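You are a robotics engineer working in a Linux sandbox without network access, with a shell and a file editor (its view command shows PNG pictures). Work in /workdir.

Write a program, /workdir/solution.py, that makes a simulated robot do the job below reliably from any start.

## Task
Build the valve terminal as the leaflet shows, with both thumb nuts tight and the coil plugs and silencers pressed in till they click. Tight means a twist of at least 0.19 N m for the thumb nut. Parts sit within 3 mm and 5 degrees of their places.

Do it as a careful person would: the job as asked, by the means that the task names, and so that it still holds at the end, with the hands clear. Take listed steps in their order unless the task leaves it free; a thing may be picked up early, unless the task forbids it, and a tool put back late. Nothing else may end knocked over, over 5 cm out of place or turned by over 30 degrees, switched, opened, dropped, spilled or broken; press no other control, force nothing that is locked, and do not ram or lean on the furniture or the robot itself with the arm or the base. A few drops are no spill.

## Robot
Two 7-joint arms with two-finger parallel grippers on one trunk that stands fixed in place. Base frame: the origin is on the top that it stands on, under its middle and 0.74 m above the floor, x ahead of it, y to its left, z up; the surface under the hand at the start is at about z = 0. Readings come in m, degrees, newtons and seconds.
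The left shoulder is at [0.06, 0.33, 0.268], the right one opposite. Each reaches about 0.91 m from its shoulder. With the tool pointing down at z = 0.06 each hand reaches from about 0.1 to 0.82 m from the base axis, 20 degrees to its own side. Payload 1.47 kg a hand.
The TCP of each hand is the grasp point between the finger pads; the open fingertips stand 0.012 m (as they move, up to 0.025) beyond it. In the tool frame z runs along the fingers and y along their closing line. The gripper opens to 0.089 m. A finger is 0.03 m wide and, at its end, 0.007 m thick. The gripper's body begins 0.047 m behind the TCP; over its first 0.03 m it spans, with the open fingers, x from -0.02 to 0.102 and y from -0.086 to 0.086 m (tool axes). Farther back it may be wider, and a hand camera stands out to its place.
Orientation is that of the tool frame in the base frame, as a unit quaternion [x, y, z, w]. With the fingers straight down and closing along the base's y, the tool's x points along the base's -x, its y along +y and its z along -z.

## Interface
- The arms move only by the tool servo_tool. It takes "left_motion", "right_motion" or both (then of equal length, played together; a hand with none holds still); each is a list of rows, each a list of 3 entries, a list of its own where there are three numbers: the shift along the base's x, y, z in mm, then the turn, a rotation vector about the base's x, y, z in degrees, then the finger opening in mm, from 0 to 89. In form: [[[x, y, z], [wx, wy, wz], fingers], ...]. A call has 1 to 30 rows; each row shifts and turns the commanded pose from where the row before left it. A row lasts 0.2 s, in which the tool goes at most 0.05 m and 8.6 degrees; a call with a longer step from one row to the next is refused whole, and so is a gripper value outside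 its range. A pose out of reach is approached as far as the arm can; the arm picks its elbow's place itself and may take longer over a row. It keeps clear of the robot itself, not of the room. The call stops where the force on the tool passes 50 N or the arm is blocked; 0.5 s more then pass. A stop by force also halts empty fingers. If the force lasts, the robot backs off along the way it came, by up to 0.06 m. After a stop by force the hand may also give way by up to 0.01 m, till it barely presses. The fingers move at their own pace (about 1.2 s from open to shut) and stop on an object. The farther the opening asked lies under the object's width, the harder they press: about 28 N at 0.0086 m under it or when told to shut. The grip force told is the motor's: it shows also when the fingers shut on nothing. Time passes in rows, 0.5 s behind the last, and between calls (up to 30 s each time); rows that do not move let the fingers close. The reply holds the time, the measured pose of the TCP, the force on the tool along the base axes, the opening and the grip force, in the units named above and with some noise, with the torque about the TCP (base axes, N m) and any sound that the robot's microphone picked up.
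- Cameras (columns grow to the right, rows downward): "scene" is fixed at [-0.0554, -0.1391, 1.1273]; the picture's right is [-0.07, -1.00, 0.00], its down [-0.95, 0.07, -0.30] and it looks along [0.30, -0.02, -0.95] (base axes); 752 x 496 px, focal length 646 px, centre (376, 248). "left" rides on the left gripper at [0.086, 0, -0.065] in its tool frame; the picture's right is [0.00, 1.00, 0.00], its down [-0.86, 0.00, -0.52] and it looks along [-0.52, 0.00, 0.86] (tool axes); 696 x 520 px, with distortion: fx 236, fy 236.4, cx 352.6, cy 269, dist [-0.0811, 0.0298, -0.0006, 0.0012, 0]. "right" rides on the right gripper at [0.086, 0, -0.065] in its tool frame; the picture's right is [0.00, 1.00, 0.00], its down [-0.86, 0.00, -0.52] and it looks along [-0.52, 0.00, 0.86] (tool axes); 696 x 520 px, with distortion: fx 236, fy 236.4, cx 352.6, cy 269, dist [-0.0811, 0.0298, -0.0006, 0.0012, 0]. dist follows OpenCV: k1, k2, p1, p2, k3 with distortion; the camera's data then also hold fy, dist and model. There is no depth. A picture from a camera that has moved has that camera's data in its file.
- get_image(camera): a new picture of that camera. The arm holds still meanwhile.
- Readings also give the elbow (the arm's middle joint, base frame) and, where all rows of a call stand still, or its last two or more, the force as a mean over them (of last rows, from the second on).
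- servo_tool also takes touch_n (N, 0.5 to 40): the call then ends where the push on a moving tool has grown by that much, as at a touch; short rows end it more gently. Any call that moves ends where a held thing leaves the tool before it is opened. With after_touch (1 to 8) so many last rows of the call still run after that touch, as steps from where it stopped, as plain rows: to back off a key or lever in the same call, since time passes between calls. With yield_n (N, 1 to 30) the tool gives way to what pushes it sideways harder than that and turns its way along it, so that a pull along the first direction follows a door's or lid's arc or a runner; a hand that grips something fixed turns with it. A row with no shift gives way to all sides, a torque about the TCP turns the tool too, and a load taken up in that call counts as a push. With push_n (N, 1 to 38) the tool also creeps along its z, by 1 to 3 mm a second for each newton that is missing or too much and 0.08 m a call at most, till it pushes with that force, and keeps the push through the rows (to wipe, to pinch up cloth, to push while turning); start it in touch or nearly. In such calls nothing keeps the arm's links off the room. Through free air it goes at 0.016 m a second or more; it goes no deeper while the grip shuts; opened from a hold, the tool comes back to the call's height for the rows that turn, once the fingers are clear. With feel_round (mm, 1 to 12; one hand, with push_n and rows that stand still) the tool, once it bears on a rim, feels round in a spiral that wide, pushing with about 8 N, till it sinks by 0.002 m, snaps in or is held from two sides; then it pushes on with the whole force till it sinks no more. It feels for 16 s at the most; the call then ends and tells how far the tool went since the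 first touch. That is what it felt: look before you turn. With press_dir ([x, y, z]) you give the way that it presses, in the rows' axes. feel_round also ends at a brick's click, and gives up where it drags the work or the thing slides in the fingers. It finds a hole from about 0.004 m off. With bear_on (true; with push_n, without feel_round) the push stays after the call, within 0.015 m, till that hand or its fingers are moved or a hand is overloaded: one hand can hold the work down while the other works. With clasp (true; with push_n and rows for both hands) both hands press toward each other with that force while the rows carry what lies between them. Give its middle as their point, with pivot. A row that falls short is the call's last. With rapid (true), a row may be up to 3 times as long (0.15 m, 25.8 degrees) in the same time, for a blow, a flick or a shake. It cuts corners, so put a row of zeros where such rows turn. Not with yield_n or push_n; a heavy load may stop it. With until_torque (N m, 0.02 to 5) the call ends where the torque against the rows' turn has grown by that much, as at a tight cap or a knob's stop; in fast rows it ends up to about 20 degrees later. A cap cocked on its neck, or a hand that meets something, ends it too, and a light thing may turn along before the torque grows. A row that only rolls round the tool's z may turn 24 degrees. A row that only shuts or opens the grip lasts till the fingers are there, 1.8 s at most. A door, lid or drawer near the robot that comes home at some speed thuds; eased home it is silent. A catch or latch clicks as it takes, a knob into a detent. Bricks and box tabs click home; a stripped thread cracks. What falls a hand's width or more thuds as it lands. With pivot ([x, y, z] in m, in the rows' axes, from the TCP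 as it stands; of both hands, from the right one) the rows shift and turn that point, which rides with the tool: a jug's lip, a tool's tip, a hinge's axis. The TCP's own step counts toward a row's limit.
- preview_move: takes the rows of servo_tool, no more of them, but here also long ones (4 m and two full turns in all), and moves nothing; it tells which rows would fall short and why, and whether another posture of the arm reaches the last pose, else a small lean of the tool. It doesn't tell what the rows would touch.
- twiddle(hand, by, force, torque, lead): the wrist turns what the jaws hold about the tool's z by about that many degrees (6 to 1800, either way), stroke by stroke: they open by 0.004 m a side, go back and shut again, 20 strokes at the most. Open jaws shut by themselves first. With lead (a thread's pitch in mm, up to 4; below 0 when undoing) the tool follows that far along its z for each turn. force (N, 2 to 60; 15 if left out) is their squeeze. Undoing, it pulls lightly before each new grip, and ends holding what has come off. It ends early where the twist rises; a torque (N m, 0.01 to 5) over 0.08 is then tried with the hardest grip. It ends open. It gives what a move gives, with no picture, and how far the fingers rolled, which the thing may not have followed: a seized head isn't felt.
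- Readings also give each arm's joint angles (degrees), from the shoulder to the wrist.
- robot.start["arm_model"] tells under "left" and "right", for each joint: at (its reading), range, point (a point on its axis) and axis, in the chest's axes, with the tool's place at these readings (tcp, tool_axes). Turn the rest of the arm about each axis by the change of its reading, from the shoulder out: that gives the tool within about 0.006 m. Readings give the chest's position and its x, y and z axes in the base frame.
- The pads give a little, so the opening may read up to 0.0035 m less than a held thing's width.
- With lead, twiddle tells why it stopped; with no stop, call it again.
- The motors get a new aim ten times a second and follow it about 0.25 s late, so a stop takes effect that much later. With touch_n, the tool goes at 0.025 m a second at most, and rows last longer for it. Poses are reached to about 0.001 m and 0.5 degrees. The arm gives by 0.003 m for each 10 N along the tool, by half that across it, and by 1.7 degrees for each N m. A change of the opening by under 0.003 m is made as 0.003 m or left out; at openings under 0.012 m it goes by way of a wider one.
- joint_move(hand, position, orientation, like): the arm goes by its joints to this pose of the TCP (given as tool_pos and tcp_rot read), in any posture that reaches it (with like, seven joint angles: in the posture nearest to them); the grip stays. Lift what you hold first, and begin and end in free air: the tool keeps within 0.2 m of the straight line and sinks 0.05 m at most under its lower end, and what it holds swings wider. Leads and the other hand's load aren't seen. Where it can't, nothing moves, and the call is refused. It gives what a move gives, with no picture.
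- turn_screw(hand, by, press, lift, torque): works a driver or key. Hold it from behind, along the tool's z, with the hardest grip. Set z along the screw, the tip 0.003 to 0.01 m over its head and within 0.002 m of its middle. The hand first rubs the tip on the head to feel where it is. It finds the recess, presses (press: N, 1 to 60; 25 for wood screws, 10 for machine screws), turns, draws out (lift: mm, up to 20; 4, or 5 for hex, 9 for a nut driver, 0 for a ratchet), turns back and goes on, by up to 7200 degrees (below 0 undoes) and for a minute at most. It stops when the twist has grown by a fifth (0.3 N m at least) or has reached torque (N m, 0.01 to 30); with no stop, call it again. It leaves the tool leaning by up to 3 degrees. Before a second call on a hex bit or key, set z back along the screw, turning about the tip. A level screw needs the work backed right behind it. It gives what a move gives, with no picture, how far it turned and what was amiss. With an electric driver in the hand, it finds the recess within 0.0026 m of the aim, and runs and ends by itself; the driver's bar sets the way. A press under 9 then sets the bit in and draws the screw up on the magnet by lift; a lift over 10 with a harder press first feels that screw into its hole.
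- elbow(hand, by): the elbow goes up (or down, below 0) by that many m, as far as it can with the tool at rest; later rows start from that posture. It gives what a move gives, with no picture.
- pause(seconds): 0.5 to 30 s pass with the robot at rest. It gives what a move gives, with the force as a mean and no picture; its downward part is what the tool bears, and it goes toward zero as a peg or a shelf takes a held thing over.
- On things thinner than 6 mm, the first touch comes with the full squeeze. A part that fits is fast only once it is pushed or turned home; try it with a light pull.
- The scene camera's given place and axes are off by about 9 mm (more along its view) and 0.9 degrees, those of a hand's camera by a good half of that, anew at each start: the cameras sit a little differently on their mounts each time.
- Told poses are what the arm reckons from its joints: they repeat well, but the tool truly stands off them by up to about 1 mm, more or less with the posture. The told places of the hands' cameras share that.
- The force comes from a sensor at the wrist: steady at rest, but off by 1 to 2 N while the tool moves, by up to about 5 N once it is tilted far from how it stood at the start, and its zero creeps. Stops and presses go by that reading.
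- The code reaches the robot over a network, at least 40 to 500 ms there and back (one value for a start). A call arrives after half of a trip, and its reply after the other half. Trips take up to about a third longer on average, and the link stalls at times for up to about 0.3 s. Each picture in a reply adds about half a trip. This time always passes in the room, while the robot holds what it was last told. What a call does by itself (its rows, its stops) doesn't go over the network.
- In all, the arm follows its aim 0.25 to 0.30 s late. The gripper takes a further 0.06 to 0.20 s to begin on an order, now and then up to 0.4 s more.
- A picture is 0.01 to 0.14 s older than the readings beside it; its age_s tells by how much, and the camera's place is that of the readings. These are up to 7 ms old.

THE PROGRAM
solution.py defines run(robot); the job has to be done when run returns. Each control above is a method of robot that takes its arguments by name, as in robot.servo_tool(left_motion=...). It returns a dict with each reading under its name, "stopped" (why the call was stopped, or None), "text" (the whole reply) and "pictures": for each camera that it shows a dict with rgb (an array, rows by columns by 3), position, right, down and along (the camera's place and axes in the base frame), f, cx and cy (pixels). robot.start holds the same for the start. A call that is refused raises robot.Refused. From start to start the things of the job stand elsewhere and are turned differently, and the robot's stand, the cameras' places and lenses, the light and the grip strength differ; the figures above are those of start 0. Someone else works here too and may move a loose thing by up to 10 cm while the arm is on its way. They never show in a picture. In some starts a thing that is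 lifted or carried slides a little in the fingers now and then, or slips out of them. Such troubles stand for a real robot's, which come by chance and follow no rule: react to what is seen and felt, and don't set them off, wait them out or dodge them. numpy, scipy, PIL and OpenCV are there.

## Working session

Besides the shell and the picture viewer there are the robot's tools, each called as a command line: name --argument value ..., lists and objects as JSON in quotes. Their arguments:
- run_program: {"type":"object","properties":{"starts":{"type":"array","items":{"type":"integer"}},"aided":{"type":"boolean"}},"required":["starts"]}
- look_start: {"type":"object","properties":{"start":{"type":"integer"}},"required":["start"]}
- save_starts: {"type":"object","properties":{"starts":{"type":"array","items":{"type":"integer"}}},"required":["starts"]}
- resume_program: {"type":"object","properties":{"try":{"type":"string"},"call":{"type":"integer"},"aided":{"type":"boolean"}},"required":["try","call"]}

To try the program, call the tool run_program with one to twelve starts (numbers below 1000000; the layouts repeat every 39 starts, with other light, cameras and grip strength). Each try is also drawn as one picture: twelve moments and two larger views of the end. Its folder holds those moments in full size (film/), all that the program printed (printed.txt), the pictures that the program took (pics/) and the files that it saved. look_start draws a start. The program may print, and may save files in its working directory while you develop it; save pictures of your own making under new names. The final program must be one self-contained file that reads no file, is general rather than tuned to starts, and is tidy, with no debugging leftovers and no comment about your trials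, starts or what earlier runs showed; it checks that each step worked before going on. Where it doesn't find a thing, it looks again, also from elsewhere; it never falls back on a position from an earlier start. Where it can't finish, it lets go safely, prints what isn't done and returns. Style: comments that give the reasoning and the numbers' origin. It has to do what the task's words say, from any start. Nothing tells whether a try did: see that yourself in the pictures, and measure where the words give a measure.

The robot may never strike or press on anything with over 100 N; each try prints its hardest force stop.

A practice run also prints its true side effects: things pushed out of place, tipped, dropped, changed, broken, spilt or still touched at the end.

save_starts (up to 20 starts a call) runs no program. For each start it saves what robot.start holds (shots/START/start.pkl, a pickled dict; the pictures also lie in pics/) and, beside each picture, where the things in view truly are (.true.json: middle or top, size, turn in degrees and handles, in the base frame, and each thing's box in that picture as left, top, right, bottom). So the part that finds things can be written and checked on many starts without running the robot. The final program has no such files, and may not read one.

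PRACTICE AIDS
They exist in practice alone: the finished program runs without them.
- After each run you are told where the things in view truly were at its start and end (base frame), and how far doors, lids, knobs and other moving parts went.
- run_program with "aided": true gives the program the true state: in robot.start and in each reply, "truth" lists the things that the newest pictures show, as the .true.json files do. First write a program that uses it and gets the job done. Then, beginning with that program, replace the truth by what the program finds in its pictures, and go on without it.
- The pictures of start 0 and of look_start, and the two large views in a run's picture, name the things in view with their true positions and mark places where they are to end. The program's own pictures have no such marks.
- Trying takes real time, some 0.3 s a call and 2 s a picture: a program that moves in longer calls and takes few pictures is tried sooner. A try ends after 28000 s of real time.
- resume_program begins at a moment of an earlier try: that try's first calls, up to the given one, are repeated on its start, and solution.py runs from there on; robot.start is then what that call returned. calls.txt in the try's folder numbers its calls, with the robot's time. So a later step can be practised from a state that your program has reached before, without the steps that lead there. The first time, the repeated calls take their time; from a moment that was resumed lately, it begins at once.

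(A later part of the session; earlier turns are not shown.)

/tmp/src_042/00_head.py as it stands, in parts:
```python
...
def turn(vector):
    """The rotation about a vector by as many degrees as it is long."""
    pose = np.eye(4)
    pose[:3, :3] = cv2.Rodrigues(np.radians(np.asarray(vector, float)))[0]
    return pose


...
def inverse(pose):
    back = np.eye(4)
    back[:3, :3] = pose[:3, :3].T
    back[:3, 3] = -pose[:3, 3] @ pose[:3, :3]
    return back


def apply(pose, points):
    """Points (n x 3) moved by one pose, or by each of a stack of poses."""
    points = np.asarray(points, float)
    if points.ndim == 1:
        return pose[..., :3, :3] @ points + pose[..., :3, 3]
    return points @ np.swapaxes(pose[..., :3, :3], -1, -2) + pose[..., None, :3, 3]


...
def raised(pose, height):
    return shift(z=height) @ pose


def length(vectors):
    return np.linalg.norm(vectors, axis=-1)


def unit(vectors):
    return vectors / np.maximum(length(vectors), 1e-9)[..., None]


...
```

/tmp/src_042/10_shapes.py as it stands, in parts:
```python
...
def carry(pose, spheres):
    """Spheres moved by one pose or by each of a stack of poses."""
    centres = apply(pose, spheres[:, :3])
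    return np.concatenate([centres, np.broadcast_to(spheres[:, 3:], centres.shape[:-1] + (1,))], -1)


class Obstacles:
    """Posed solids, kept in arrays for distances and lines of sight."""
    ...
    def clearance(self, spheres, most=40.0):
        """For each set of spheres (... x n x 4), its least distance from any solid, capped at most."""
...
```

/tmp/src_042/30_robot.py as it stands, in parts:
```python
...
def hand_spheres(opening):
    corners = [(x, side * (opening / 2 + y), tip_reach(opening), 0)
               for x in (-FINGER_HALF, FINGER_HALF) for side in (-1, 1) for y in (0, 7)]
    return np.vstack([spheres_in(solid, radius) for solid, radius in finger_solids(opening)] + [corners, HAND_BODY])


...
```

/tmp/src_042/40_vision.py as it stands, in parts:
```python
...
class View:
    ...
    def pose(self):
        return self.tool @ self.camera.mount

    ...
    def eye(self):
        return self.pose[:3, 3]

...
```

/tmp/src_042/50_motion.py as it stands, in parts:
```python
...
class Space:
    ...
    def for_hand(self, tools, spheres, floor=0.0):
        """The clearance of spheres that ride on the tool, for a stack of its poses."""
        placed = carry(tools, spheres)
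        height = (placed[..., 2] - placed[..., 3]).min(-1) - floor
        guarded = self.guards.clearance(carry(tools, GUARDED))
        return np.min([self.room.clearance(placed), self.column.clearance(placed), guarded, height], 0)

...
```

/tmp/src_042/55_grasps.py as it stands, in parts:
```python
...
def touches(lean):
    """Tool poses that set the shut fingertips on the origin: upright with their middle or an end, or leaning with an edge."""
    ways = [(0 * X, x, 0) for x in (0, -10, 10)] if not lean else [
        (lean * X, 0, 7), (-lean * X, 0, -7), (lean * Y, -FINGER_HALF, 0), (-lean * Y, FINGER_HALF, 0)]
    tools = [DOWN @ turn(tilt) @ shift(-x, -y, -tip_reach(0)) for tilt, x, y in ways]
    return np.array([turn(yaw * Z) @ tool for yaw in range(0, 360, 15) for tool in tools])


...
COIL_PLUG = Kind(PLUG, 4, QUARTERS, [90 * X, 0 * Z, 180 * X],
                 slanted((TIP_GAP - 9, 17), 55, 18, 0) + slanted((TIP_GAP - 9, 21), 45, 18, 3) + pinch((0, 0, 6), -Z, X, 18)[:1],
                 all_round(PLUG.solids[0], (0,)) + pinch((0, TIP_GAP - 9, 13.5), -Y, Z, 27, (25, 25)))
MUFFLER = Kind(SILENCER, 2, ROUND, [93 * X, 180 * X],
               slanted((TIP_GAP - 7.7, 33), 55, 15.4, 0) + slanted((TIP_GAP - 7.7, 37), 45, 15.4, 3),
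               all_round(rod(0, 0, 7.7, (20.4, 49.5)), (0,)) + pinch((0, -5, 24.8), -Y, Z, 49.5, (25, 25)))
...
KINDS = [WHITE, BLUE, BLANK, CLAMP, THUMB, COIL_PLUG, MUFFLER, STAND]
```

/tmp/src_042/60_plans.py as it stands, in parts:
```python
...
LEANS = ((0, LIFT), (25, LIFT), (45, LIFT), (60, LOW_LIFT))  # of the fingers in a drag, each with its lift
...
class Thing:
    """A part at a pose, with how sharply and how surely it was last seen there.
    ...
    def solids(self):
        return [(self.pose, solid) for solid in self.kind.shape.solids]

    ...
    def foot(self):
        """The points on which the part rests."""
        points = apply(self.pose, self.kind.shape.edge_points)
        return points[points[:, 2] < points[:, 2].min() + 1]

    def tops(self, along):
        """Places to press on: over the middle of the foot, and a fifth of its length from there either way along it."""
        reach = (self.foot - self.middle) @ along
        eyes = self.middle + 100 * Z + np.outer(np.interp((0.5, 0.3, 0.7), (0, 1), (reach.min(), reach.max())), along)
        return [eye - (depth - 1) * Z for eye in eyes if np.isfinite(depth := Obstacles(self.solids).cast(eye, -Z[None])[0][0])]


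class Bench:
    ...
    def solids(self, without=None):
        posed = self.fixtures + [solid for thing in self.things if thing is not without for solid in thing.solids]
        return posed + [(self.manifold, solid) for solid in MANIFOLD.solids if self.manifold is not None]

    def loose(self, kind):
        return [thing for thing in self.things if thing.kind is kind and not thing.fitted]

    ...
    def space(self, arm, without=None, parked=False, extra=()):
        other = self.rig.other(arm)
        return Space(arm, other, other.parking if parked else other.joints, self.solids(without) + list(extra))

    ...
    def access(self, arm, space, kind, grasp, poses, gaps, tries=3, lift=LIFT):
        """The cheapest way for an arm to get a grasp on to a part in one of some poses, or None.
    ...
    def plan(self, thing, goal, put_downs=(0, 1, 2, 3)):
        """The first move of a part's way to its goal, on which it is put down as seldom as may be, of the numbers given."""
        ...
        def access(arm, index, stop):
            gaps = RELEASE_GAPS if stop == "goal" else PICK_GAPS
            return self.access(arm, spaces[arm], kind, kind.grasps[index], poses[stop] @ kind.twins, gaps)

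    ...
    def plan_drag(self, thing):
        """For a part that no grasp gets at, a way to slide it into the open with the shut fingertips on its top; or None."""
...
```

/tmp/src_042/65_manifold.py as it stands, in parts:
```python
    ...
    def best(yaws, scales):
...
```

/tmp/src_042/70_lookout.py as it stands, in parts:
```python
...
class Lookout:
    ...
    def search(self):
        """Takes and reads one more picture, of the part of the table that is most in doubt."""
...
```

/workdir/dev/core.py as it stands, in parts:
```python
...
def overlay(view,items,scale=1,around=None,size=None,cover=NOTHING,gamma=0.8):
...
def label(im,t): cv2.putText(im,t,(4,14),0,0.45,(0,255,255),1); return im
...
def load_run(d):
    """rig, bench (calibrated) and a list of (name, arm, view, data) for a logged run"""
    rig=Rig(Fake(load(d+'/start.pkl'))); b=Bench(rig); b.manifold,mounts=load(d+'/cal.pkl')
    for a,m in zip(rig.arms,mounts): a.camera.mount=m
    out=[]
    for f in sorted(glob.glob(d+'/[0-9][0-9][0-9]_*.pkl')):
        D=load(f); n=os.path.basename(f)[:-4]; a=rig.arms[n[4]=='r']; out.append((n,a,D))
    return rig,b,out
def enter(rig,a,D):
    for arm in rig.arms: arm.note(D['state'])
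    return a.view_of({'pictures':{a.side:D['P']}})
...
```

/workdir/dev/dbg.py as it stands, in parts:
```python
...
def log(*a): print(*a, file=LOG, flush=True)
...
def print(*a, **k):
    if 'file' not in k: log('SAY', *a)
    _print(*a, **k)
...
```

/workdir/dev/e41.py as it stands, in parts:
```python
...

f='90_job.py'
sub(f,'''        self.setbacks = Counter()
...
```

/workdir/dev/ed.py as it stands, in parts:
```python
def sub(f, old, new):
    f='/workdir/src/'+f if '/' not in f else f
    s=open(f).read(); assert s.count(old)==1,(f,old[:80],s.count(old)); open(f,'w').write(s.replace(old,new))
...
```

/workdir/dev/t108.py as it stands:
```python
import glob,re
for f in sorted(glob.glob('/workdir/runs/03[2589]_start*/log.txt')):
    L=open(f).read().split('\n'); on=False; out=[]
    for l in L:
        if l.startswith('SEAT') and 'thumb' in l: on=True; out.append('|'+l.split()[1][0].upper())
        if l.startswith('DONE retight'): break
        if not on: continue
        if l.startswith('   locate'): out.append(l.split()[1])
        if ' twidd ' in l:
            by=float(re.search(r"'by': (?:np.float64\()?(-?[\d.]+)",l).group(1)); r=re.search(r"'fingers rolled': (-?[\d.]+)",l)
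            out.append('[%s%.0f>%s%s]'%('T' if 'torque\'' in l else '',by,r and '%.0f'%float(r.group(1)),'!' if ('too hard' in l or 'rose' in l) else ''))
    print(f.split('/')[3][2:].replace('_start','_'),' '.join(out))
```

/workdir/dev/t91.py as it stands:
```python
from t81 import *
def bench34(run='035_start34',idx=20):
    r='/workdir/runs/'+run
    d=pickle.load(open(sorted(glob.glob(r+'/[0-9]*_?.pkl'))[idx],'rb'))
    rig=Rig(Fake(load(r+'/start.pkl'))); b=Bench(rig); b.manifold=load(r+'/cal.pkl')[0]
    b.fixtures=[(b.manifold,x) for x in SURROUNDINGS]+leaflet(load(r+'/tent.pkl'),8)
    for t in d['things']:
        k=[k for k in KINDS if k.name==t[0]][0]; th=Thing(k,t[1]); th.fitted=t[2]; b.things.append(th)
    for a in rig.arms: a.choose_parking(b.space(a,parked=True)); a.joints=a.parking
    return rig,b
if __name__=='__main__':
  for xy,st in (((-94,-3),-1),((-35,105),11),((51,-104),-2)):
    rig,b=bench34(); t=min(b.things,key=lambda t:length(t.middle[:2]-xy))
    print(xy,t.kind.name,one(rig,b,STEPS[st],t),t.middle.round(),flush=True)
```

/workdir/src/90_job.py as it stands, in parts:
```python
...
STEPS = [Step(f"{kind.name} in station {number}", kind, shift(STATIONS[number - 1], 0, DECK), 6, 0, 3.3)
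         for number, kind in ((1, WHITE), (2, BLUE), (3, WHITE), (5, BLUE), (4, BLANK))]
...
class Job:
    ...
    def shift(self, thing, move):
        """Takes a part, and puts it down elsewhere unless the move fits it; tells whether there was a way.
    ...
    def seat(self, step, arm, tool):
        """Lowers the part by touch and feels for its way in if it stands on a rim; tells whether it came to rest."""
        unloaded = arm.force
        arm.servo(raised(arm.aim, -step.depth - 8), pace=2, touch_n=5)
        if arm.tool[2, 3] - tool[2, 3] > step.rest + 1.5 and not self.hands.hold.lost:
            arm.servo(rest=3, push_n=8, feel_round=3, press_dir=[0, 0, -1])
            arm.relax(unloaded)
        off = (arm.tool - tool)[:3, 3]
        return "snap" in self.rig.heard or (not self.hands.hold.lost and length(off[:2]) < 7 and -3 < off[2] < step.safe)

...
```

View /workdir/runs/042_start422/film.png

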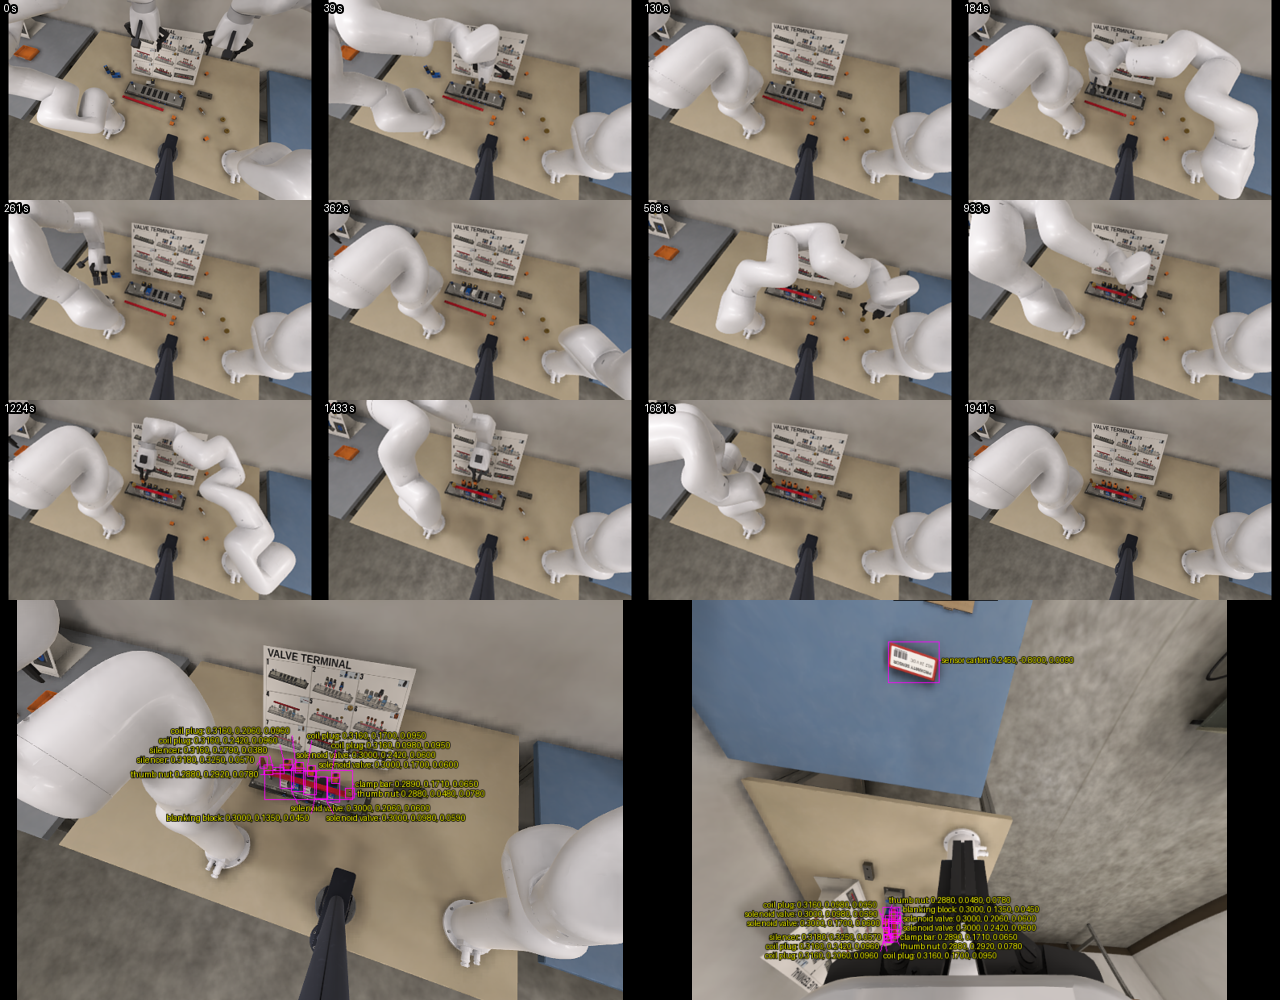

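```bash
cd /workdir/dev; export OMP_NUM_THREADS=1; cat > t113.py <<'E'
import glob,re,numpy as np
for kind in ('silencer','coil plug','thumb','valve','block','clamp'):
    R=[]
    for f in sorted(glob.glob('/workdir/runs/0[34]*_start*/log.txt')):
        if int(f.split('/')[3][:3])<32: continue
        L=open(f).read().split('\n')
        for i,l in enumerate(L):
            if l.startswith('SEAT') and kind in l.split(' from')[0]:
                v=np.array(re.search(r'to \[(.*)\]',l).group(1).split(),float); ok=' True ' in l
                nxt=[x for x in L[i+1:i+60] if x.startswith(('SAY','DONE','SEAT'))][:2]
                bad=any(x.startswith('SAY') for x in nxt)
                R.append((ok,np.hypot(*v[:2]),v[2],bad,f.split('/')[3][2:].replace('_start','_'),any('snap' in x for x in L[i-4:i])))
    T=[r for r in R if r[0]]
    print(kind,len(R),'ok',len(T),'z pct',np.percentile([r[2] for r in T],[0,2,10,50,90,100]).round(1),'xy pct',np.percentile([r[1] for r in T],[50,90,98,100]).round(1))
    print('   odd:',' | '.join('%s xy%.1f z%.1f%s%s'%(r[4],r[1],r[2],' BAD'*r[3],' snap'*r[5]) for r in T if r[1]>3 or r[2]<-1 or r[3]))
    print('   no :',' | '.join('%s xy%.1f z%.1f'%(r[4],r[1],r[2]) for r in R if not r[0]))
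E
python t113.py; cat > t114.py <<'E'
from core import *
rig,b,out=load_run('/workdir/runs/042_start422')
ims=[]
for n,a,D in out:
    if int(n[:3]) in (132,133,143,134,137,138):
        v=enter(rig,a,D); items=[]; c=apply(b.manifold,(-135,18,50))
        if D['hold']:
            k=[k for k in KINDS if k.name==D['hold'][0]][0]; items=[(k.shape,v.tool@D['hold'][1])]; c=apply(items[0][1],(0,0,5))
        ims.append(label(overlay(v,items,3,c,(200,160)),n))
cv2.imwrite('/tmp/a.png',np.vstack([np.hstack(ims[:3]),np.hstack(ims[3:6])]))
E
python t114.py; grep -h "feel_round" ../runs/042_start422/log.txt | tail -3 | cut -c150-600
```

```text
silencer 117 ok 113 z pct [-2.6 -1.6 -1.   0.7  1.6  2. ] xy pct [0.8 2.3 3.8 5.7]
   odd: 2_23 xy1.7 z-1.4 snap | 5_33 xy3.6 z0.2 | 5_36 xy2.1 z-1.6 snap | 5_64 xy2.4 z-1.0 | 8_396 xy3.1 z-0.8 | 8_417 xy1.4 z-1.7 snap | 9_400 xy0.2 z-1.0 | 9_404 xy4.4 z-0.8 | 2_410 xy3.9 z1.5 | 2_411 xy1.6 z-1.2 snap | 2_411 xy0.3 z-1.1 | 2_416 xy1.6 z-1.6 snap | 2_419 xy3.1 z-0.0 | 2_422 xy5.7 z-2.6 BAD
   no : 5_29 xy4.4 z11.2 | 5_29 xy3.8 z-3.1 | 5_29 xy2.3 z-3.3 | 2_422 xy2.3 z11.5
coil plug 236 ok 229 z pct [-0.8  0.7  2.9  3.8  4.7  5.7] xy pct [1.3 2.5 3.8 4.8]
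   odd: 2_22 xy1.6 z5.7 BAD | 2_23 xy3.1 z2.6 | 2_23 xy3.4 z1.2 | 8_417 xy4.8 z2.1 | 9_400 xy4.3 z4.9 | 9_401 xy0.8 z5.0 BAD | 9_405 xy1.1 z5.3 BAD | 9_405 xy0.7 z5.4 BAD | 9_407 xy0.1 z4.8 BAD | 2_408 xy4.6 z3.4 | 2_409 xy4.7 z3.0 | 2_413 xy4.4 z5.5 BAD
   no : 5_31 xy3.2 z6.1 | 8_415 xy0.9 z6.4 | 8_415 xy3.3 z12.1 | 8_415 xy3.9 z12.1 | 9_400 xy1.5 z6.0 | 9_406 xy2.8 z6.7 | 2_422 xy0.6 z6.8
thumb 113 ok 113 z pct [2.3 3.8 4.7 6.2 7.1 7.5] xy pct [0.8 1.7 2.  2.4]
   odd: 9_399 xy0.1 z6.5 BAD | 9_400 xy1.1 z6.5 BAD | 9_405 xy1.0 z6.6 BAD
   no : 
valve 239 ok 238 z pct [-1.7 -0.9 -0.3  0.5  1.5  3. ] xy pct [0.6 1.8 2.3 3.1]
   odd: 2_161 xy0.5 z1.0 BAD | 2_25 xy0.9 z0.9 BAD | 2_26 xy0.5 z0.4 BAD | 2_27 xy1.5 z2.0 BAD | 2_28 xy0.3 z-0.0 BAD | 2_28 xy0.3 z0.1 BAD | 5_32 xy1.2 z-1.7 | 5_38 xy2.2 z0.9 BAD | 5_38 xy1.7 z1.3 BAD | 5_64 xy0.8 z1.3 BAD | 5_64 xy1.9 z-0.4 BAD | 8_393 xy0.7 z-0.4 BAD | 8_394 xy3.1 z0.0 BAD | 8_397 xy1.8 z-0.0 BAD | 8_397 xy0.4 z0.1 BAD | 8_415 xy0.9 z-0.4 BAD | 8_417 xy0.7 z0.6 BAD | 9_398 xy0.7 z1.0 BAD | 9_399 xy0.7 z0.3 BAD | 9_404 xy0.6 z0.2 BAD | 9_454 xy1.4 z1.4 BAD | 2_408 xy1.5 z-1.1 | 2_408 xy0.6 z1.4 BAD | 2_411 xy1.3 z1.5 BAD | 2_413 xy1.9 z1.2 BAD
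   no : 8_392 xy8.7 z7.0
block 60 ok 58 z pct [-1.8 -0.8 -0.4  0.2  1.   1.8] xy pct [0.6 1.6 2.5 3.1]
   odd: 2_170 xy0.9 z0.8 BAD | 2_21 xy0.6 z-0.4 BAD | 2_26 xy1.7 z1.0 BAD | 8_392 xy0.8 z-1.8 | 8_393 xy3.1 z0.8 | 9_401 xy0.2 z0.1 BAD | 2_410 xy0.4 z0.0 BAD
   no : 2_22 xy1.4 z-3.0 | 5_64 xy1.9 z8.1
clamp 58 ok 58 z pct [-0.9 -0.7 -0.4  0.3  0.9  2.8] xy pct [0.5 1.2 1.9 2.7]
   odd: 5_36 xy0.9 z0.4 BAD | 8_391 xy1.9 z0.5 BAD | 2_418 xy1.2 z1.0 BAD
   no : 
2] dR [-0.3  0.2 -1. ]  {'the left tool went since the first touch': [0.001, 0.0002, -0.0025], 'head pan, tilt': [19.2, 63.4]} 
0] dR [-1.2  0.5 -1.4] stopped in row 3 (left hand): it sank and bears again, or is held from {'the left tool went since the first touch': [-0.0018, -0.0052, -0.0134], 'head pan, tilt': [19.2, 63.4]} 
9] dR [-0.8 -0.7  0.8] stopped in row 3 (left hand): it sank and bears again, or is held from {'the left tool went since the first touch': [-0.0024, 0.0, -0.0131], 'head pan, tilt': [19.2, 63.4]} 
```

View /tmp/a.png

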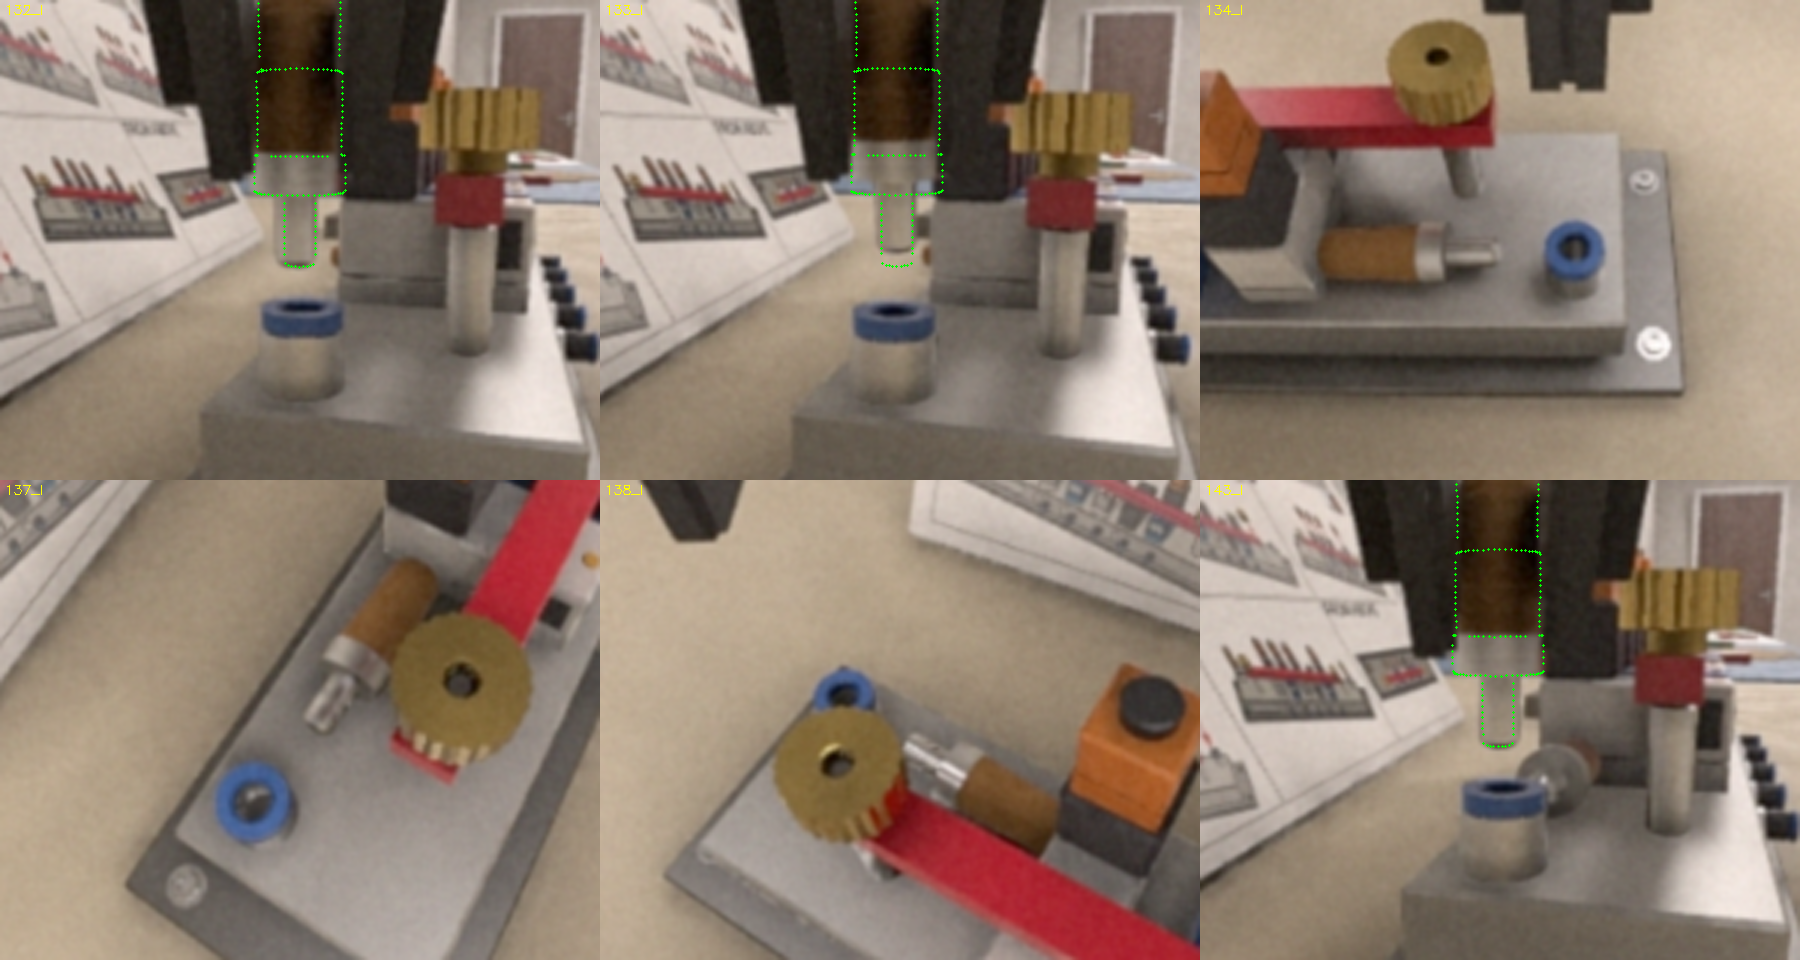

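```bash
cd /workdir; sed -n 110,267p src/60_plans.py
```

```text
        usable, doubt = space.for_hand(tools, hand_spheres(grasp.width)) > 0.4, np.zeros(len(tools))
        for side, tool in self.barred:
            if side == arm.side:  # where an arm has failed once, the other one has the better chance
                apart = difference(np.broadcast_to(tool, tools.shape), tools)
                usable &= length(apart) > 20
                doubt += 15 * (length(apart[:, :3]) < 40)
        rows = np.flatnonzero(usable)
        for gap in gaps:
            if len(rows):
                spheres = hand_spheres(grasp.width + 2 * gap)
                way = np.array([raised(tools[rows], min(height, lift)) for height in (0, 6, 14, LIFT)])
                room = space.for_hand(way, spheres, -np.inf).min(0)
                cost = doubt[rows] + 2 * (gaps[0] - gap) + 3 * np.maximum(0, 7 - room)
                cost += np.maximum(0, 22 - space.body.clearance(carry(way, spheres)).min(0))
                options += [(c, row, grasp.width + 2 * gap) for c, row, r in zip(cost, rows, room) if r > 0.4]
                rows = rows[room < 7]
        # Worth trying first are the poses that lean the hand towards its shoulder and keep its roll joint free.
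        outward = unit((tools[:, :3, 3] - arm.chain.shoulder) * (1, 1, 0))
        awkward = -10 * (outward * tools[:, :3, 2]).sum(1) + 20 * np.maximum(0, -(outward * tools[:, :3, 0]).sum(1) - 0.75)
        load, found = carry(inverse(grasp.tool), kind.spheres if kind else NO_LOAD), []
        for cost, row, opening in sorted(options, key=lambda option: option[0] + awkward[option[1]])[:tries]:
            above, part = raised(tools[row], lift), Thing(kind, poses[row]).solids if kind else ()
            hover = next(space.ways_up(above, hand_spheres(opening), load, part), None)
            if posture := hover is not None and arm.reach([hover, above, tools[row]], space):
                found.append(Access(poses[row], opening, hover, posture.joints, cost + posture.cost))
        return min(found, key=lambda access: access.cost, default=None)

    def cost_at(self, thing, goal):
        """What it costs at least to have a hand at a part's goal with it: infinite where neither hand gets there."""
        ways = [self.access(arm, self.space(arm, thing, parked=True), thing.kind, grasp, goal @ thing.kind.twins, RELEASE_GAPS)
                for arm in self.rig.arms for grasp in thing.kind.fitting]
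        return min((way.cost for way in ways if way), default=np.inf)

    def plan(self, thing, goal, put_downs=(0, 1, 2, 3)):
        """The first move of a part's way to its goal, on which it is put down as seldom as may be, of the numbers given."""
        kind, given = thing.kind, max(0, self.cost_at(thing, goal) - AWKWARD / 2)  # no put-down makes a cramped goal any easier
        if given == np.inf:
            return None
        spaces = {arm: self.space(arm, thing, parked=True) for arm in self.rig.arms}
        # A part's way leads from stop to stop: "here", "goal", or a rest on an open spot of the table.
        stops = self.stops(thing)
        poses = {"here": thing.pose, "goal": goal, **stops}

        @functools.cache
        def access(arm, index, stop):
            gaps = RELEASE_GAPS if stop == "goal" else PICK_GAPS
            return self.access(arm, spaces[arm], kind, kind.grasps[index], poses[stop] @ kind.twins, gaps)

        def move(arm, index, start, end):
            if access(arm, index, start) and access(arm, index, end):
                return Move(arm, kind.grasps[index], access(arm, index, start), access(arm, index, end), end == "goal")
            return None

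        @functools.cache
        def onward(start, count, limit):
            """The first move of a way with so many put-downs, on which only the first pick may cost more than the limit."""
            if not count:
                moves = [move(arm, index, start, "goal") for arm in spaces for index in range(len(kind.fitting))]
                return min((each for each in moves if each and move_cost(each) < limit + given), key=move_cost, default=None)
            useful = kind.holds & (kind.turns_needed < count)[:, None]
            picks = [(kind.grasps[index].cost + pick.cost, arm, index) for arm in spaces for index in np.flatnonzero(useful.any(0))
                     if (pick := access(arm, index, start)) and (start == "here" or pick.cost < limit / 2)]
            for _, arm, index in sorted(picks, key=lambda pick: pick[0])[:4]:
                for end in stops:
                    first = useful[end[0], index] and move(arm, index, start, end)
                    if first and first.place.cost + swing(first) < limit / 2 and onward(end, count - 1, limit):
                        return first
            return None

        direct = onward("here", 0, np.inf) if 0 in put_downs else None
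        if direct:
            staged = move_cost(direct) > AWKWARD + given and 1 in put_downs and onward("here", 1, AWKWARD)
            return staged if staged and move_cost(staged) + AWKWARD / 2 + given < move_cost(direct) else direct
        ways = (onward("here", count, limit) for count in put_downs if count for limit in (AWKWARD, 2 * AWKWARD))
        return next(filter(None, ways), None)

    def plan_drag(self, thing):
        """For a part that no grasp gets at, a way to slide it into the open with the shut fingertips on its top; or None."""
        lengthwise = unit(max((thing.pose[:3, :3] * thing.kind.shape.bounds.half).T * (1, 1, 0), key=length))
        ways = np.array([apply(turn(22.5 * k * Z), far * lengthwise) for far in (20, 40, 70, 100) for k in range(16)])
        slides = np.array([[shift(*(share * way)) for share in np.linspace(0, 1, 9)] for way in ways])
        # A part lies in the open when the fingers have 30 mm round it and the hand, 95 mm higher up, has 120.
        posed, spheres = self.solids(thing) + self.body, carry(slides @ thing.pose, thing.kind.spheres)
        room = Obstacles(posed).clearance(spheres, 30)
        openness = 2 * room + Obstacles(posed + [(self.manifold, SKYLINE)]).clearance(spheres + (0, 0, 95, 0), 120)
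        on_table = (np.abs(apply(inverse(self.manifold), thing.middle + ways) - TABLE.centre) < TABLE.half - 30)[:, :2].all(1)
        unhindered = (room >= np.minimum(room[:, :1] - 0.3, 4)).all(1)
        gain = on_table * unhindered * (openness[:, -1] - openness[:, 0] - 0.1 * length(ways))
        bearings, promise = unit(ways), np.ones(len(ways))
        for place, way in self.dragged:  # a way that has left the part where it was promises little
            promise *= 1 - 0.9 * (length(place - thing.middle) < 6) * (bearings @ unit(way) > 0.7)
        # A round part rolls out from under fingertips that lean across its axis.
        rolling, foot = np.cross(thing.pose[:3, 2], Z) * (thing.kind in (THUMB, MUFFLER)), thing.foot
        spaces = {arm: (self.space(arm, parked=True), self.space(arm, thing, parked=True)) for arm in self.rig.arms}
        drags = []
        for top, (lean, lift), arm in itertools.product(thing.tops(lengthwise), LEANS, spaces):
            tools = shift(*top) @ touches(lean)
            tools = tools[np.abs(unit(tools[:, :2, 2]) @ rolling[:2]) < 0.8]
            space, without = spaces[arm]
            if not (access := self.access(arm, space, None, Grasp(np.eye(4), 0, 0), tools, (0,), tries=15, lift=lift)):
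                continue
            # The part tips or rolls, and slides little, unless its foot reaches well ahead of the fingertips for its height.
            ahead = (((foot - top) @ bearings.T).max(0) / np.maximum(bearings @ bearings.T, 0.01)).min(1)
            steady = np.interp(ahead / top[2], (0.35, 1), (0.15, 1))
            # Pulled towards the hand, it stays within this arm's reach.
            worth = (gain > 3) * (gain - 0.5 * ways @ access.pose[:3, 2]) * steady * promise
            for k in np.argsort(-worth)[:12]:
                path = slides[k] @ access.pose
                passable = gain[k] > 3 and without.for_hand(path, hand_spheres(0)).min() > 0.4
                if passable and arm.reach([access.hover, access.pose, path[-1]], space):
                    # Flat on the part, the fingertips hold it far better than with an edge.
                    drags.append(Drag(arm, access, lift, ways[k], access.cost + 0.6 * lean - 0.5 * worth[k]))
                    break
        return min(drags, key=lambda drag: drag.cost, default=None)

    def hemmed_in(self, thing, later):
        """Whether a hand would have no easy way to a part if these posed solids stood there as well."""
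        kind, spaces = thing.kind, [(arm, self.space(arm, thing, parked=True, extra=later)) for arm in self.rig.arms]
        ways = (self.access(arm, space, kind, grasp, thing.pose @ kind.twins, PICK_GAPS)
                for grasp in kind.grasps for arm, space in spaces)
        return not any(access and access.cost < AWKWARD / 2 for access in ways)

    def lodgings(self, thing, move):
        """A few ways to put down a held part that cannot go where it was to: on open spots, lastly where it was taken from."""
        space, stops = self.space(move.arm, parked=True), self.stops(thing)
        ways = (self.access(move.arm, space, thing.kind, move.grasp, stops[stop] @ thing.kind.twins, PICK_GAPS)
                for stop in sorted(stops, key=lambda stop: thing.kind.turns_needed[stop[0]]))
        return itertools.chain(itertools.islice((way for way in ways if way and way.cost < AWKWARD / 2), 2), [move.pick])

    def stops(self, thing):
        """A part's poses on open spots of the table, by its rest, the spot and its heading."""
        return {(order, tuple(spot), yaw): shift(*spot) @ turn((heading(self.manifold) + yaw) * Z) @ rest
                for spot in self.free_spots(thing) for yaw in (0, 180, 45, 225, 90, 270, 135, 315)
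                for order, rest in enumerate(thing.kind.rests)}

    def free_spots(self, thing, count=5):
        """Open places on the table to put a part down, at an easy reach and not far from where it is."""
        grid = apply(self.manifold, np.array(list(itertools.product(range(-440, 441, 20), range(-260, 121, 20), [0]))))
        radius = length(thing.kind.shape.bounds.half[:2])
        probes = np.column_stack([grid + 10 * Z, np.full(len(grid), radius)])[:, None]
        room = Obstacles(self.solids(thing) + self.body).clearance(probes, 90)
        reaches = np.array([length((grid - arm.chain.shoulder)[:, :2]) for arm in self.rig.arms])
        cost = 0.1 * length(grid - thing.middle) - room + 0.4 * np.maximum(0, np.abs(reaches - 480) - 110).sum(0)
        cost[(room < 15) | (length(grid - thing.middle) < 30)] = np.inf
        spots = []
        while len(spots) < count and np.isfinite(cost.min()):
            spots.append(grid[cost.argmin()])
            cost[length(grid - spots[-1]) < 90] = np.inf
        return spots


def swing(move):
    """The cost of the change of posture in a move; a large one cannot be made with the hand kept low."""
    return np.interp(length(move.pick.joints - move.place.joints), (0, 140, 400), (0, 3, 45))


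def move_cost(move):
    return move.grasp.cost + move.pick.cost + move.place.cost + swing(move)
```

```bash
cd /workdir/dev; export OMP_NUM_THREADS=1; cat > t115.py <<'E'
from t91 import *
for idx in (138,150):
    rig,b=bench34('042_start422',idx)
    t=min(b.loose(MUFFLER),key=lambda t:length(t.middle-(316,279,38))); loc=inverse(b.manifold)@t.pose
    print(idx,apply(inverse(b.manifold),t.middle),loc[:3,2])
    for arm in rig.arms[:1]:
        sp=b.space(arm,t,parked=True); best=[]
        for gi,g in enumerate(t.kind.grasps):
            tools=t.pose@t.kind.twins@g.tool
            for gap in (0,1.5,2.5,3.5):
                way=np.array([raised(tools,h) for h in (0,6,14,25)])
                r=sp.for_hand(way,hand_spheres(g.width+2*gap),-np.inf).min(0); k=r.argmax(); best.append((gap,r[k],gi,(inverse(b.manifold)@tools[k])[:3,2].round(2)))
        for gap in (0,1.5,2.5,3.5): print(gap,sorted([x[1:] for x in best if x[0]==gap],key=lambda x:-x[0])[:3])
        sp=b.space(arm,parked=True)
        for top in t.tops(unit(t.pose[:3,2]*(1,1,0))):
            for lean,lift in LEANS:
                tools=shift(*top)@touches(lean); way=np.array([raised(tools,h) for h in (0,6,14,25)])
                r=sp.for_hand(way,hand_spheres(0),-np.inf).min(0); print(apply(inverse(b.manifold),top).round(),lean,(r>0.4).sum(),end='; ')
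        print()
    d=b.plan_drag(t); print('drag',d and (d.way,d.access.cost))
E
timeout 200 python t115.py
```

```text
138 [-108.67   15.93   38.49] [ 0.99 -0.04 -0.12]
0 [(np.float64(-1.4385230528169046), 5, array([ 0.39, -0.3 , -0.87])), (np.float64(-1.4385230528169046), 16, array([ 0.39, -0.3 , -0.87])), (np.float64(-1.4385230528169046), 17, array([ 0.39, -0.3 , -0.87]))]
1.5 [(np.float64(-1.9355589542929792), 5, array([ 0.39, -0.3 , -0.87])), (np.float64(-1.9355589542929792), 16, array([ 0.39, -0.3 , -0.87])), (np.float64(-1.9355589542929792), 17, array([ 0.39, -0.3 , -0.87]))]
2.5 [(np.float64(-2.247085452761006), 5, array([ 0.39, -0.3 , -0.87])), (np.float64(-2.247085452761006), 16, array([ 0.39, -0.3 , -0.87])), (np.float64(-2.247085452761006), 17, array([ 0.39, -0.3 , -0.87]))]
3.5 [(np.float64(-2.542736771600694), 5, array([ 0.39, -0.3 , -0.87])), (np.float64(-2.542736771600694), 16, array([ 0.39, -0.3 , -0.87])), (np.float64(-2.542736771600694), 17, array([ 0.39, -0.3 , -0.87]))]
[-89.  15.  44.] 0 0; [-89.  15.  44.] 25 0; [-89.  15.  44.] 45 0; [-89.  15.  44.] 60 0; [-90.  15.  45.] 0 0; [-90.  15.  45.] 25 0; [-90.  15.  45.] 45 0; [-90.  15.  45.] 60 0; [-87.  15.  44.] 0 0; [-87.  15.  44.] 25 0; [-87.  15.  44.] 45 0; [-87.  15.  44.] 60 0; 
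drag None
150 [-108.53   16.15   38.9 ] [ 0.99 -0.04 -0.11]
0 [(np.float64(-0.7747314821871782), 17, array([ 0.4 , -0.28, -0.88])), (np.float64(-0.7747314821871853), 4, array([ 0.4 , -0.28, -0.88])), (np.float64(-0.7747314821871853), 5, array([ 0.4 , -0.28, -0.88]))]
1.5 [(np.float64(-1.2395803246343249), 17, array([ 0.4 , -0.28, -0.88])), (np.float64(-1.239580324634332), 4, array([ 0.4 , -0.28, -0.88])), (np.float64(-1.239580324634332), 5, array([ 0.4 , -0.28, -0.88]))]
2.5 [(np.float64(-1.5295736354378846), 17, array([ 0.4 , -0.28, -0.88])), (np.float64(-1.5295736354378917), 4, array([ 0.4 , -0.28, -0.88])), (np.float64(-1.5295736354378917), 5, array([ 0.4 , -0.28, -0.88]))]
3.5 [(np.float64(-1.803631607930484), 5, array([ 0.4 , -0.28, -0.88])), (np.float64(-1.803631607930484), 17, array([ 0.4 , -0.28, -0.88])), (np.float64(-1.803631607930491), 4, array([ 0.4 , -0.28, -0.88]))]
[-89.  15.  45.] 0 0; [-89.  15.  45.] 25 0; [-89.  15.  45.] 45 0; [-89.  15.  45.] 60 0; [-91.  16.  45.] 0 0; [-91.  16.  45.] 25 0; [-91.  16.  45.] 45 0; [-91.  16.  45.] 60 0; [-87.  15.  45.] 0 0; [-87.  15.  45.] 25 0; [-87.  15.  45.] 45 0; [-87.  15.  45.] 60 0; 
drag None
```

```bash
cd /workdir/dev; export OMP_NUM_THREADS=1; python - <<'E'
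from ed import sub
sub('60_plans.py','''        """The points on which the part rests."""
        points = apply(self.pose, self.kind.shape.edge_points)
        return points[points[:, 2] < points[:, 2].min() + 1]''','''        """The points on which the part rests; where that is not the table, its tilt is less sure."""
        points = apply(self.pose, self.kind.shape.edge_points)
        lowest = points[:, 2].min()
        return points[points[:, 2] < lowest + (1 if lowest < 3 else 4)]''')
sub('90_job.py','''        return "snap" in self.rig.heard or (not self.hands.hold.lost and length(off[:2]) < 7 and -3 < off[2] < step.safe)''',
'''        # A part that has swivelled in the fingers goes in with the hand well aside; but a silencer's stem also sinks beside its port.
        aside, below = (4, 2) if step.kind is MUFFLER else (7, 3)
        return "snap" in self.rig.heard or (not self.hands.hold.lost and length(off[:2]) < aside and -below < off[2] < step.safe)''')
E
cat > t116.py <<'E'
from t91 import *
rig,b=bench34('042_start422',int(sys.argv[1]))
t=min(b.loose(MUFFLER),key=lambda t:length(t.middle-(316,279,38))); R=inverse(b.manifold)
def show(t,st):
    t0=time.time(); m=b.plan(t,b.manifold@st.place)
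    d=None if m else b.plan_drag(t)
    print(t.kind.name,apply(R,t.middle).round(),'move' if m else 'drag' if d else 'NONE', d and (R[:3,:3]@d.way).round(), d and (R@d.access.pose)[:3,2].round(2), d and round(d.access.cost),'%.0fs'%(time.time()-t0),flush=True)
show(t,STEPS[-1])
rng=np.random.default_rng(int(sys.argv[1]))
for k in range(8):
    kind=(MUFFLER,COIL_PLUG)[k%2]; th=Thing(kind,np.eye(4))
    while True:
        P=turn(rng.uniform(0,360)*Z)@kind.rests[0]; c=np.array([rng.choice([-1,1])*rng.uniform(90,140),rng.uniform(0,26),0])
        P=b.manifold@shift(0,0,30)@shift(*((c-apply(P,kind.shape.middle))*(1,1,0)))@P
        b.things=[x for x in b.things if x.fitted]
        if Obstacles(b.solids()).clearance(carry(raised(P,0.5),kind.spheres))>-0.8: break
    th.pose=P; b.things.append(th); show(th,STEPS[-1])if kind is MUFFLER else show(th,STEPS[-1]._replace(place=shift(0,-150,0)))
E
(timeout 100 python t116.py 138 >/tmp/o0 2>&1 & timeout 100 python t116.py 150 >/tmp/o1 2>&1; wait); cat /tmp/o0 /tmp/o1
```

```text
silencer [-109.   16.   38.] drag [ 1. 40.  0.] [ 0.  0. -1.] 21 7s
silencer [118.  24.  38.] move None None None 3s
coil plug [120.  17.  39.] drag [45. 89.  0.] [ 0.  0. -1.] 19 15s
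silencer [-123.    9.   38.] drag [-62.  78.   0.] [ 0.84 -0.23 -0.5 ] 19 3s
coil plug [-100.    9.   39.] drag [-32.  62.   0.] [ 0.  0. -1.] 20 4s
silencer [105.  21.  38.] move None None None 2s
coil plug [-131.   10.   39.] drag [-2. 70.  0.] [ 0.  0. -1.] 20 8s
silencer [-135.   25.   38.] drag [26. 65.  0.] [ 0.  0. -1.] 20 11s
coil plug [105.   5.  39.] NONE None None None 2s
silencer [-109.   16.   39.] drag [ 1. 40.  0.] [ 0.  0. -1.] 21 4s
silencer [-106.   15.   38.] drag [-20.  67.   0.] [ 0.  0. -1.] 21 5s
coil plug [-136.   19.   39.] drag [-21.  67.   0.] [ 0.  0. -1.] 20 5s
silencer [-114.   15.   38.] drag [26. 65.  0.] [ 0.  0. -1.] 20 8s
coil plug [124.  15.  39.] move None None None 68s
silencer [107.  11.  38.] drag [75. 66.  0.] [-0.68 -0.18 -0.71] 20 4s
```

```bash
cd /workdir; python dev/t108.py >/dev/null; sed -i 's/03\[2589\]_start/042_start/' dev/t108.py; python dev/t108.py | cut -c1-220; echo; grep -h -A14 "^REVIEW$" runs/042_*/log.txt | grep -E "LOSE|locate" | awk '{print $1,$2,$4}' | sort -k3 -n | head -8; grep -h -A14 "^REVIEW$" runs/042_*/log.txt | grep -c locate; echo; grep -h "check" runs/042_*/log.txt | awk '{print $4-$2, $0}' | sort -n | tail -5; for s in 411 413 409; do grep -B5 "^SAY.*\(force on the tool\|stopped on its way\|not sit well\)" runs/042_start$s/log.txt | cut -c1-260 | sed 's/T \[[^]]*\] q \[[^]]*\]//; s/{.head pan[^}]*}//'; done
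```

```text
2_408 |L 5.9 [1440>1090] 3.7 [926>900] 1.1 1.0 |R 6.0 [1440>1020] 2.9 [996>900] 0.7 0.6 [T720>326!] [T720>1!] 0.2 [T720>139!] [T720>1!] 0.7 [T720>17!] -0.6
2_409 |L 6.9 [1440>1040] 3.2 [976>900] 0.5 0.6 |R 5.8 [1440>1100] 2.3 [874>874] 1.0 1.0 [T720>303!] [T720>1!] 0.4 [T720>177!] [T720>1!] -1.0 [T720>203!] [T720>230!] -1.0
2_410 |L 5.5 [1440>1110] 2.4 [906>900] 0.2 0.2 |R 6.3 [1440>1020] 4.5 [1009>910] 2.9 [436>366!] 0.3 [T720>17!] 0.5 [T720>142!] [T720>1!] 1.5 [T720>17!] 0.4
2_411 |L 5.5 [1440>1090] 2.7 [926>900] 0.4 1.1 |R 5.7 [1440>1020] 3.2 [996>890] 0.8 0.7 [T720>395!] [T720>2!] -0.3 [T720>156!] [T720>2!] 0.7 [T720>554!] [T720>150!] -0.4
2_412 |L 5.6 [1440>1090] 3.8 [926>890] 2.1 1.5 |R 5.6 [1440>1040] 3.7 [976>930] 1.0 0.5 [T720>316!] [T720>1!] 0.0 [T720>129!] [T720>1!] 0.7 [T720>1!] 0.3
2_413 |L 5.4 [1440>1090] 3.0 [926>890] 1.4 1.3 |R 6.8 [1440>1040] 3.4 [976>930] 1.0 0.6 [T720>273!] [T720>1!] -0.2 [T720>122!] [T720>16!] 1.2 [T720>14!] 0.3
2_414 |L 5.3 [1440>1150] 3.0 [866>866] 0.6 0.6 |R 5.9 [1440>1000] 3.4 [1016>900] 0.9 0.9 [T720>357!] [T720>1!] 0.3 [T720>124!] [T720>1!] 1.2 [T720>1!] -0.3
2_416 |L 5.8 [1440>1110] 3.6 [906>900] 1.1 1.0 |R 6.5 [1440>1020] 3.4 [996>910] 1.0 0.9 [T720>332!] [T720>1!] 0.5 [T720>143!] [T720>1!] 1.4 [T720>96!] [T720>204!] 0.1
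2_418 |L 5.9 [1440>1030] 3.2 [986>900] 0.9 0.5 |R 7.0 [1440>1020] 3.1 [996>900] 0.9 0.7 [T720>395!] [T720>1!] 0.6 [T720>203!] [T720>1!] 0.4 [T720>17!] -0.1
2_419 |L 6.3 [1440>1030] 3.1 [986>940] 0.3 0.3 |R 6.5 [1440>1000] 3.3 [1016>900] 0.9 0.8 [T720>360!] [T720>1!] -0.4 [T720>243!] [T720>1!] 1.2 [T720>1!] 0.5
2_421 |L 5.7 [1440>1090] 3.4 [926>900] 0.9 1.1 |R 7.2 [1440>990] 2.8 [1026>900] 0.6 0.2 [T720>356!] [T720>1!] 0.9 [T720>122!] [T720>1!] 1.5 [T720>10!] 0.5
2_422 |L 5.8 [1440>1020] 3.5 [996>900] 0.8 0.9 |R 5.5 [1440>1020] 3.3 [996>890] 0.9 0.9 [T720>375!] [T720>1!] -0.4 [T720>192!] [T720>1!] 0.0 [T720>295!] [T720>191!] -0.6

locate -1.3 0.59
locate -1.2 0.61
locate 1.5 0.64
locate 0.0 0.65
locate 0.7 0.65
locate 0.3 0.66
locate 0.1 0.67
locate 0.1 0.70
82

-0.05    check 0.73 far 0.68
-0.03    check 0.24 far 0.21
0    check 0.40 far 0.40
0.01    check 0.30 far 0.31
0.05    check 0.42 far 0.47
  #155 353s joint r  [181.9  29.7 112.6] F [ 1.4  0.6 -2.8] w 54.1  dR    dq 0.4
  #156 354s joint r  [192.5 -42.2 101.4] F [ 1.6  0.5 -2.8] w 54.1  dR    dq 5.2
  #157 PIC 032_r by set_down
   measure 0.51 [ 0.67  1.28 -1.23  0.01 -0.01 -0.01] truth []
  #158 358s servo r {'touch_n': 8} [193.4 -41.9  51.4] F [ 1.6  0.3 -1.3] w 54.1  dR  stopped in row 3 (right hand): the force on the tool changed by as muc  
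SAY fitting the blue valve in station 5: the hand did not get through (stopped in row 3 (right hand): the force on the tool changed by as much as was asked)
  #173 PIC 038_r by aim
   check 0.70 far 0.39
   measure 0.65 [ 0.01 -0.1   0.28 -0.   -0.    0.  ] truth []
   manifold [ 0.12  0.97 -0.09 -0.05 -0.03  0.  ]
  #174 360s servo r {'touch_n': 8} [289.1 -65.2  86.5] F [-0.3 -0.2 -0.8] w 22.0  dR  stopped in row 2 (right hand): the force on the tool changed by as muc  
SAY fitting the blanking block in station 4: the hand did not get through (stopped in row 2 (right hand): the force on the tool changed by as much as was asked)
--
  #297 695s servo r  [ 363.2 -223.8   54.6] F [-0.6 -0.2 -0.8] w 25.2  dR    
  #298 697s servo r  [ 362.7 -224.4  105. ] F [-0.7 -0.6 -1. ] w 25.2  dR    
  #299 PIC 068_r by pick
   check 0.67 far 0.36
  #300 699s joint r  [ 403.5 -102.8  104.5] F [-0.8 -0.7 -0.9] w 0.0  dR  stopped (right hand): the held thing left the tool; the commanded pose  dq 2.6
SAY fitting the right thumb nut: the arm was stopped on its way
  #353 829s servo r  [  37.8 -223.8   54.8] F [ 0.8  0.4 -1. ] w 24.8  dR    
  #354 830s servo r  [  66.2 -194.8  105.1] F [ 0.8  0.3 -0.4] w 22.0  dR    
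  #355 PIC 067_r by pick
   check 0.40 far 0.40
  #356 832s joint r  [  66.1 -194.9  104.9] F [ 0.9  0.1 -0.4] w 0.0  dR  stopped (right hand): the held thing left the tool; the commanded pose  dq 33.5
SAY fitting the right thumb nut: the arm was stopped on its way
--
  #425 1044s joint r  [231.5  12.8 112.1] F [-0.2  0.1 -0.3] w 24.4  dR    dq 0.7
  #426 1046s joint r  [289.5 -51.4 123.5] F [-0.1  0.1  0. ] w 24.4  dR    dq 0.9
  #427 PIC 081_r by aim
   check 0.30 far 0.31
   measure 0.25 [-0.    1.24 -0.17  0.    0.   -0.  ] truth []
SAY fitting the right thumb nut: the thumb nut does not sit well in the fingers
--
  #788 1977s servo l  [393.8 -53.9  51.7] F [ 1.1  1.9 -0.4] w 16.8  dR   {'stops so far': '1, the hardest at 50 N'} 
  #789 1979s servo l  [394.1 -54.3 102.4] F [ 0.8  1.3 -0.8] w 16.8  dR   {'stops so far': '1, the hardest at 50 N'} 
  #790 PIC 147_l by pick
   check 0.53 far 0.23
  #791 1981s joint l  [401.1 -95.3 102.1] F [ 0.3  1.7 -0.1] w 0.0  dR  stopped (left hand): the held thing left the tool; the commanded pose  {'stops so far': '1, the hardest at 50 N'} dq 2.2
SAY fitting the left silencer: the arm was stopped on its way
```

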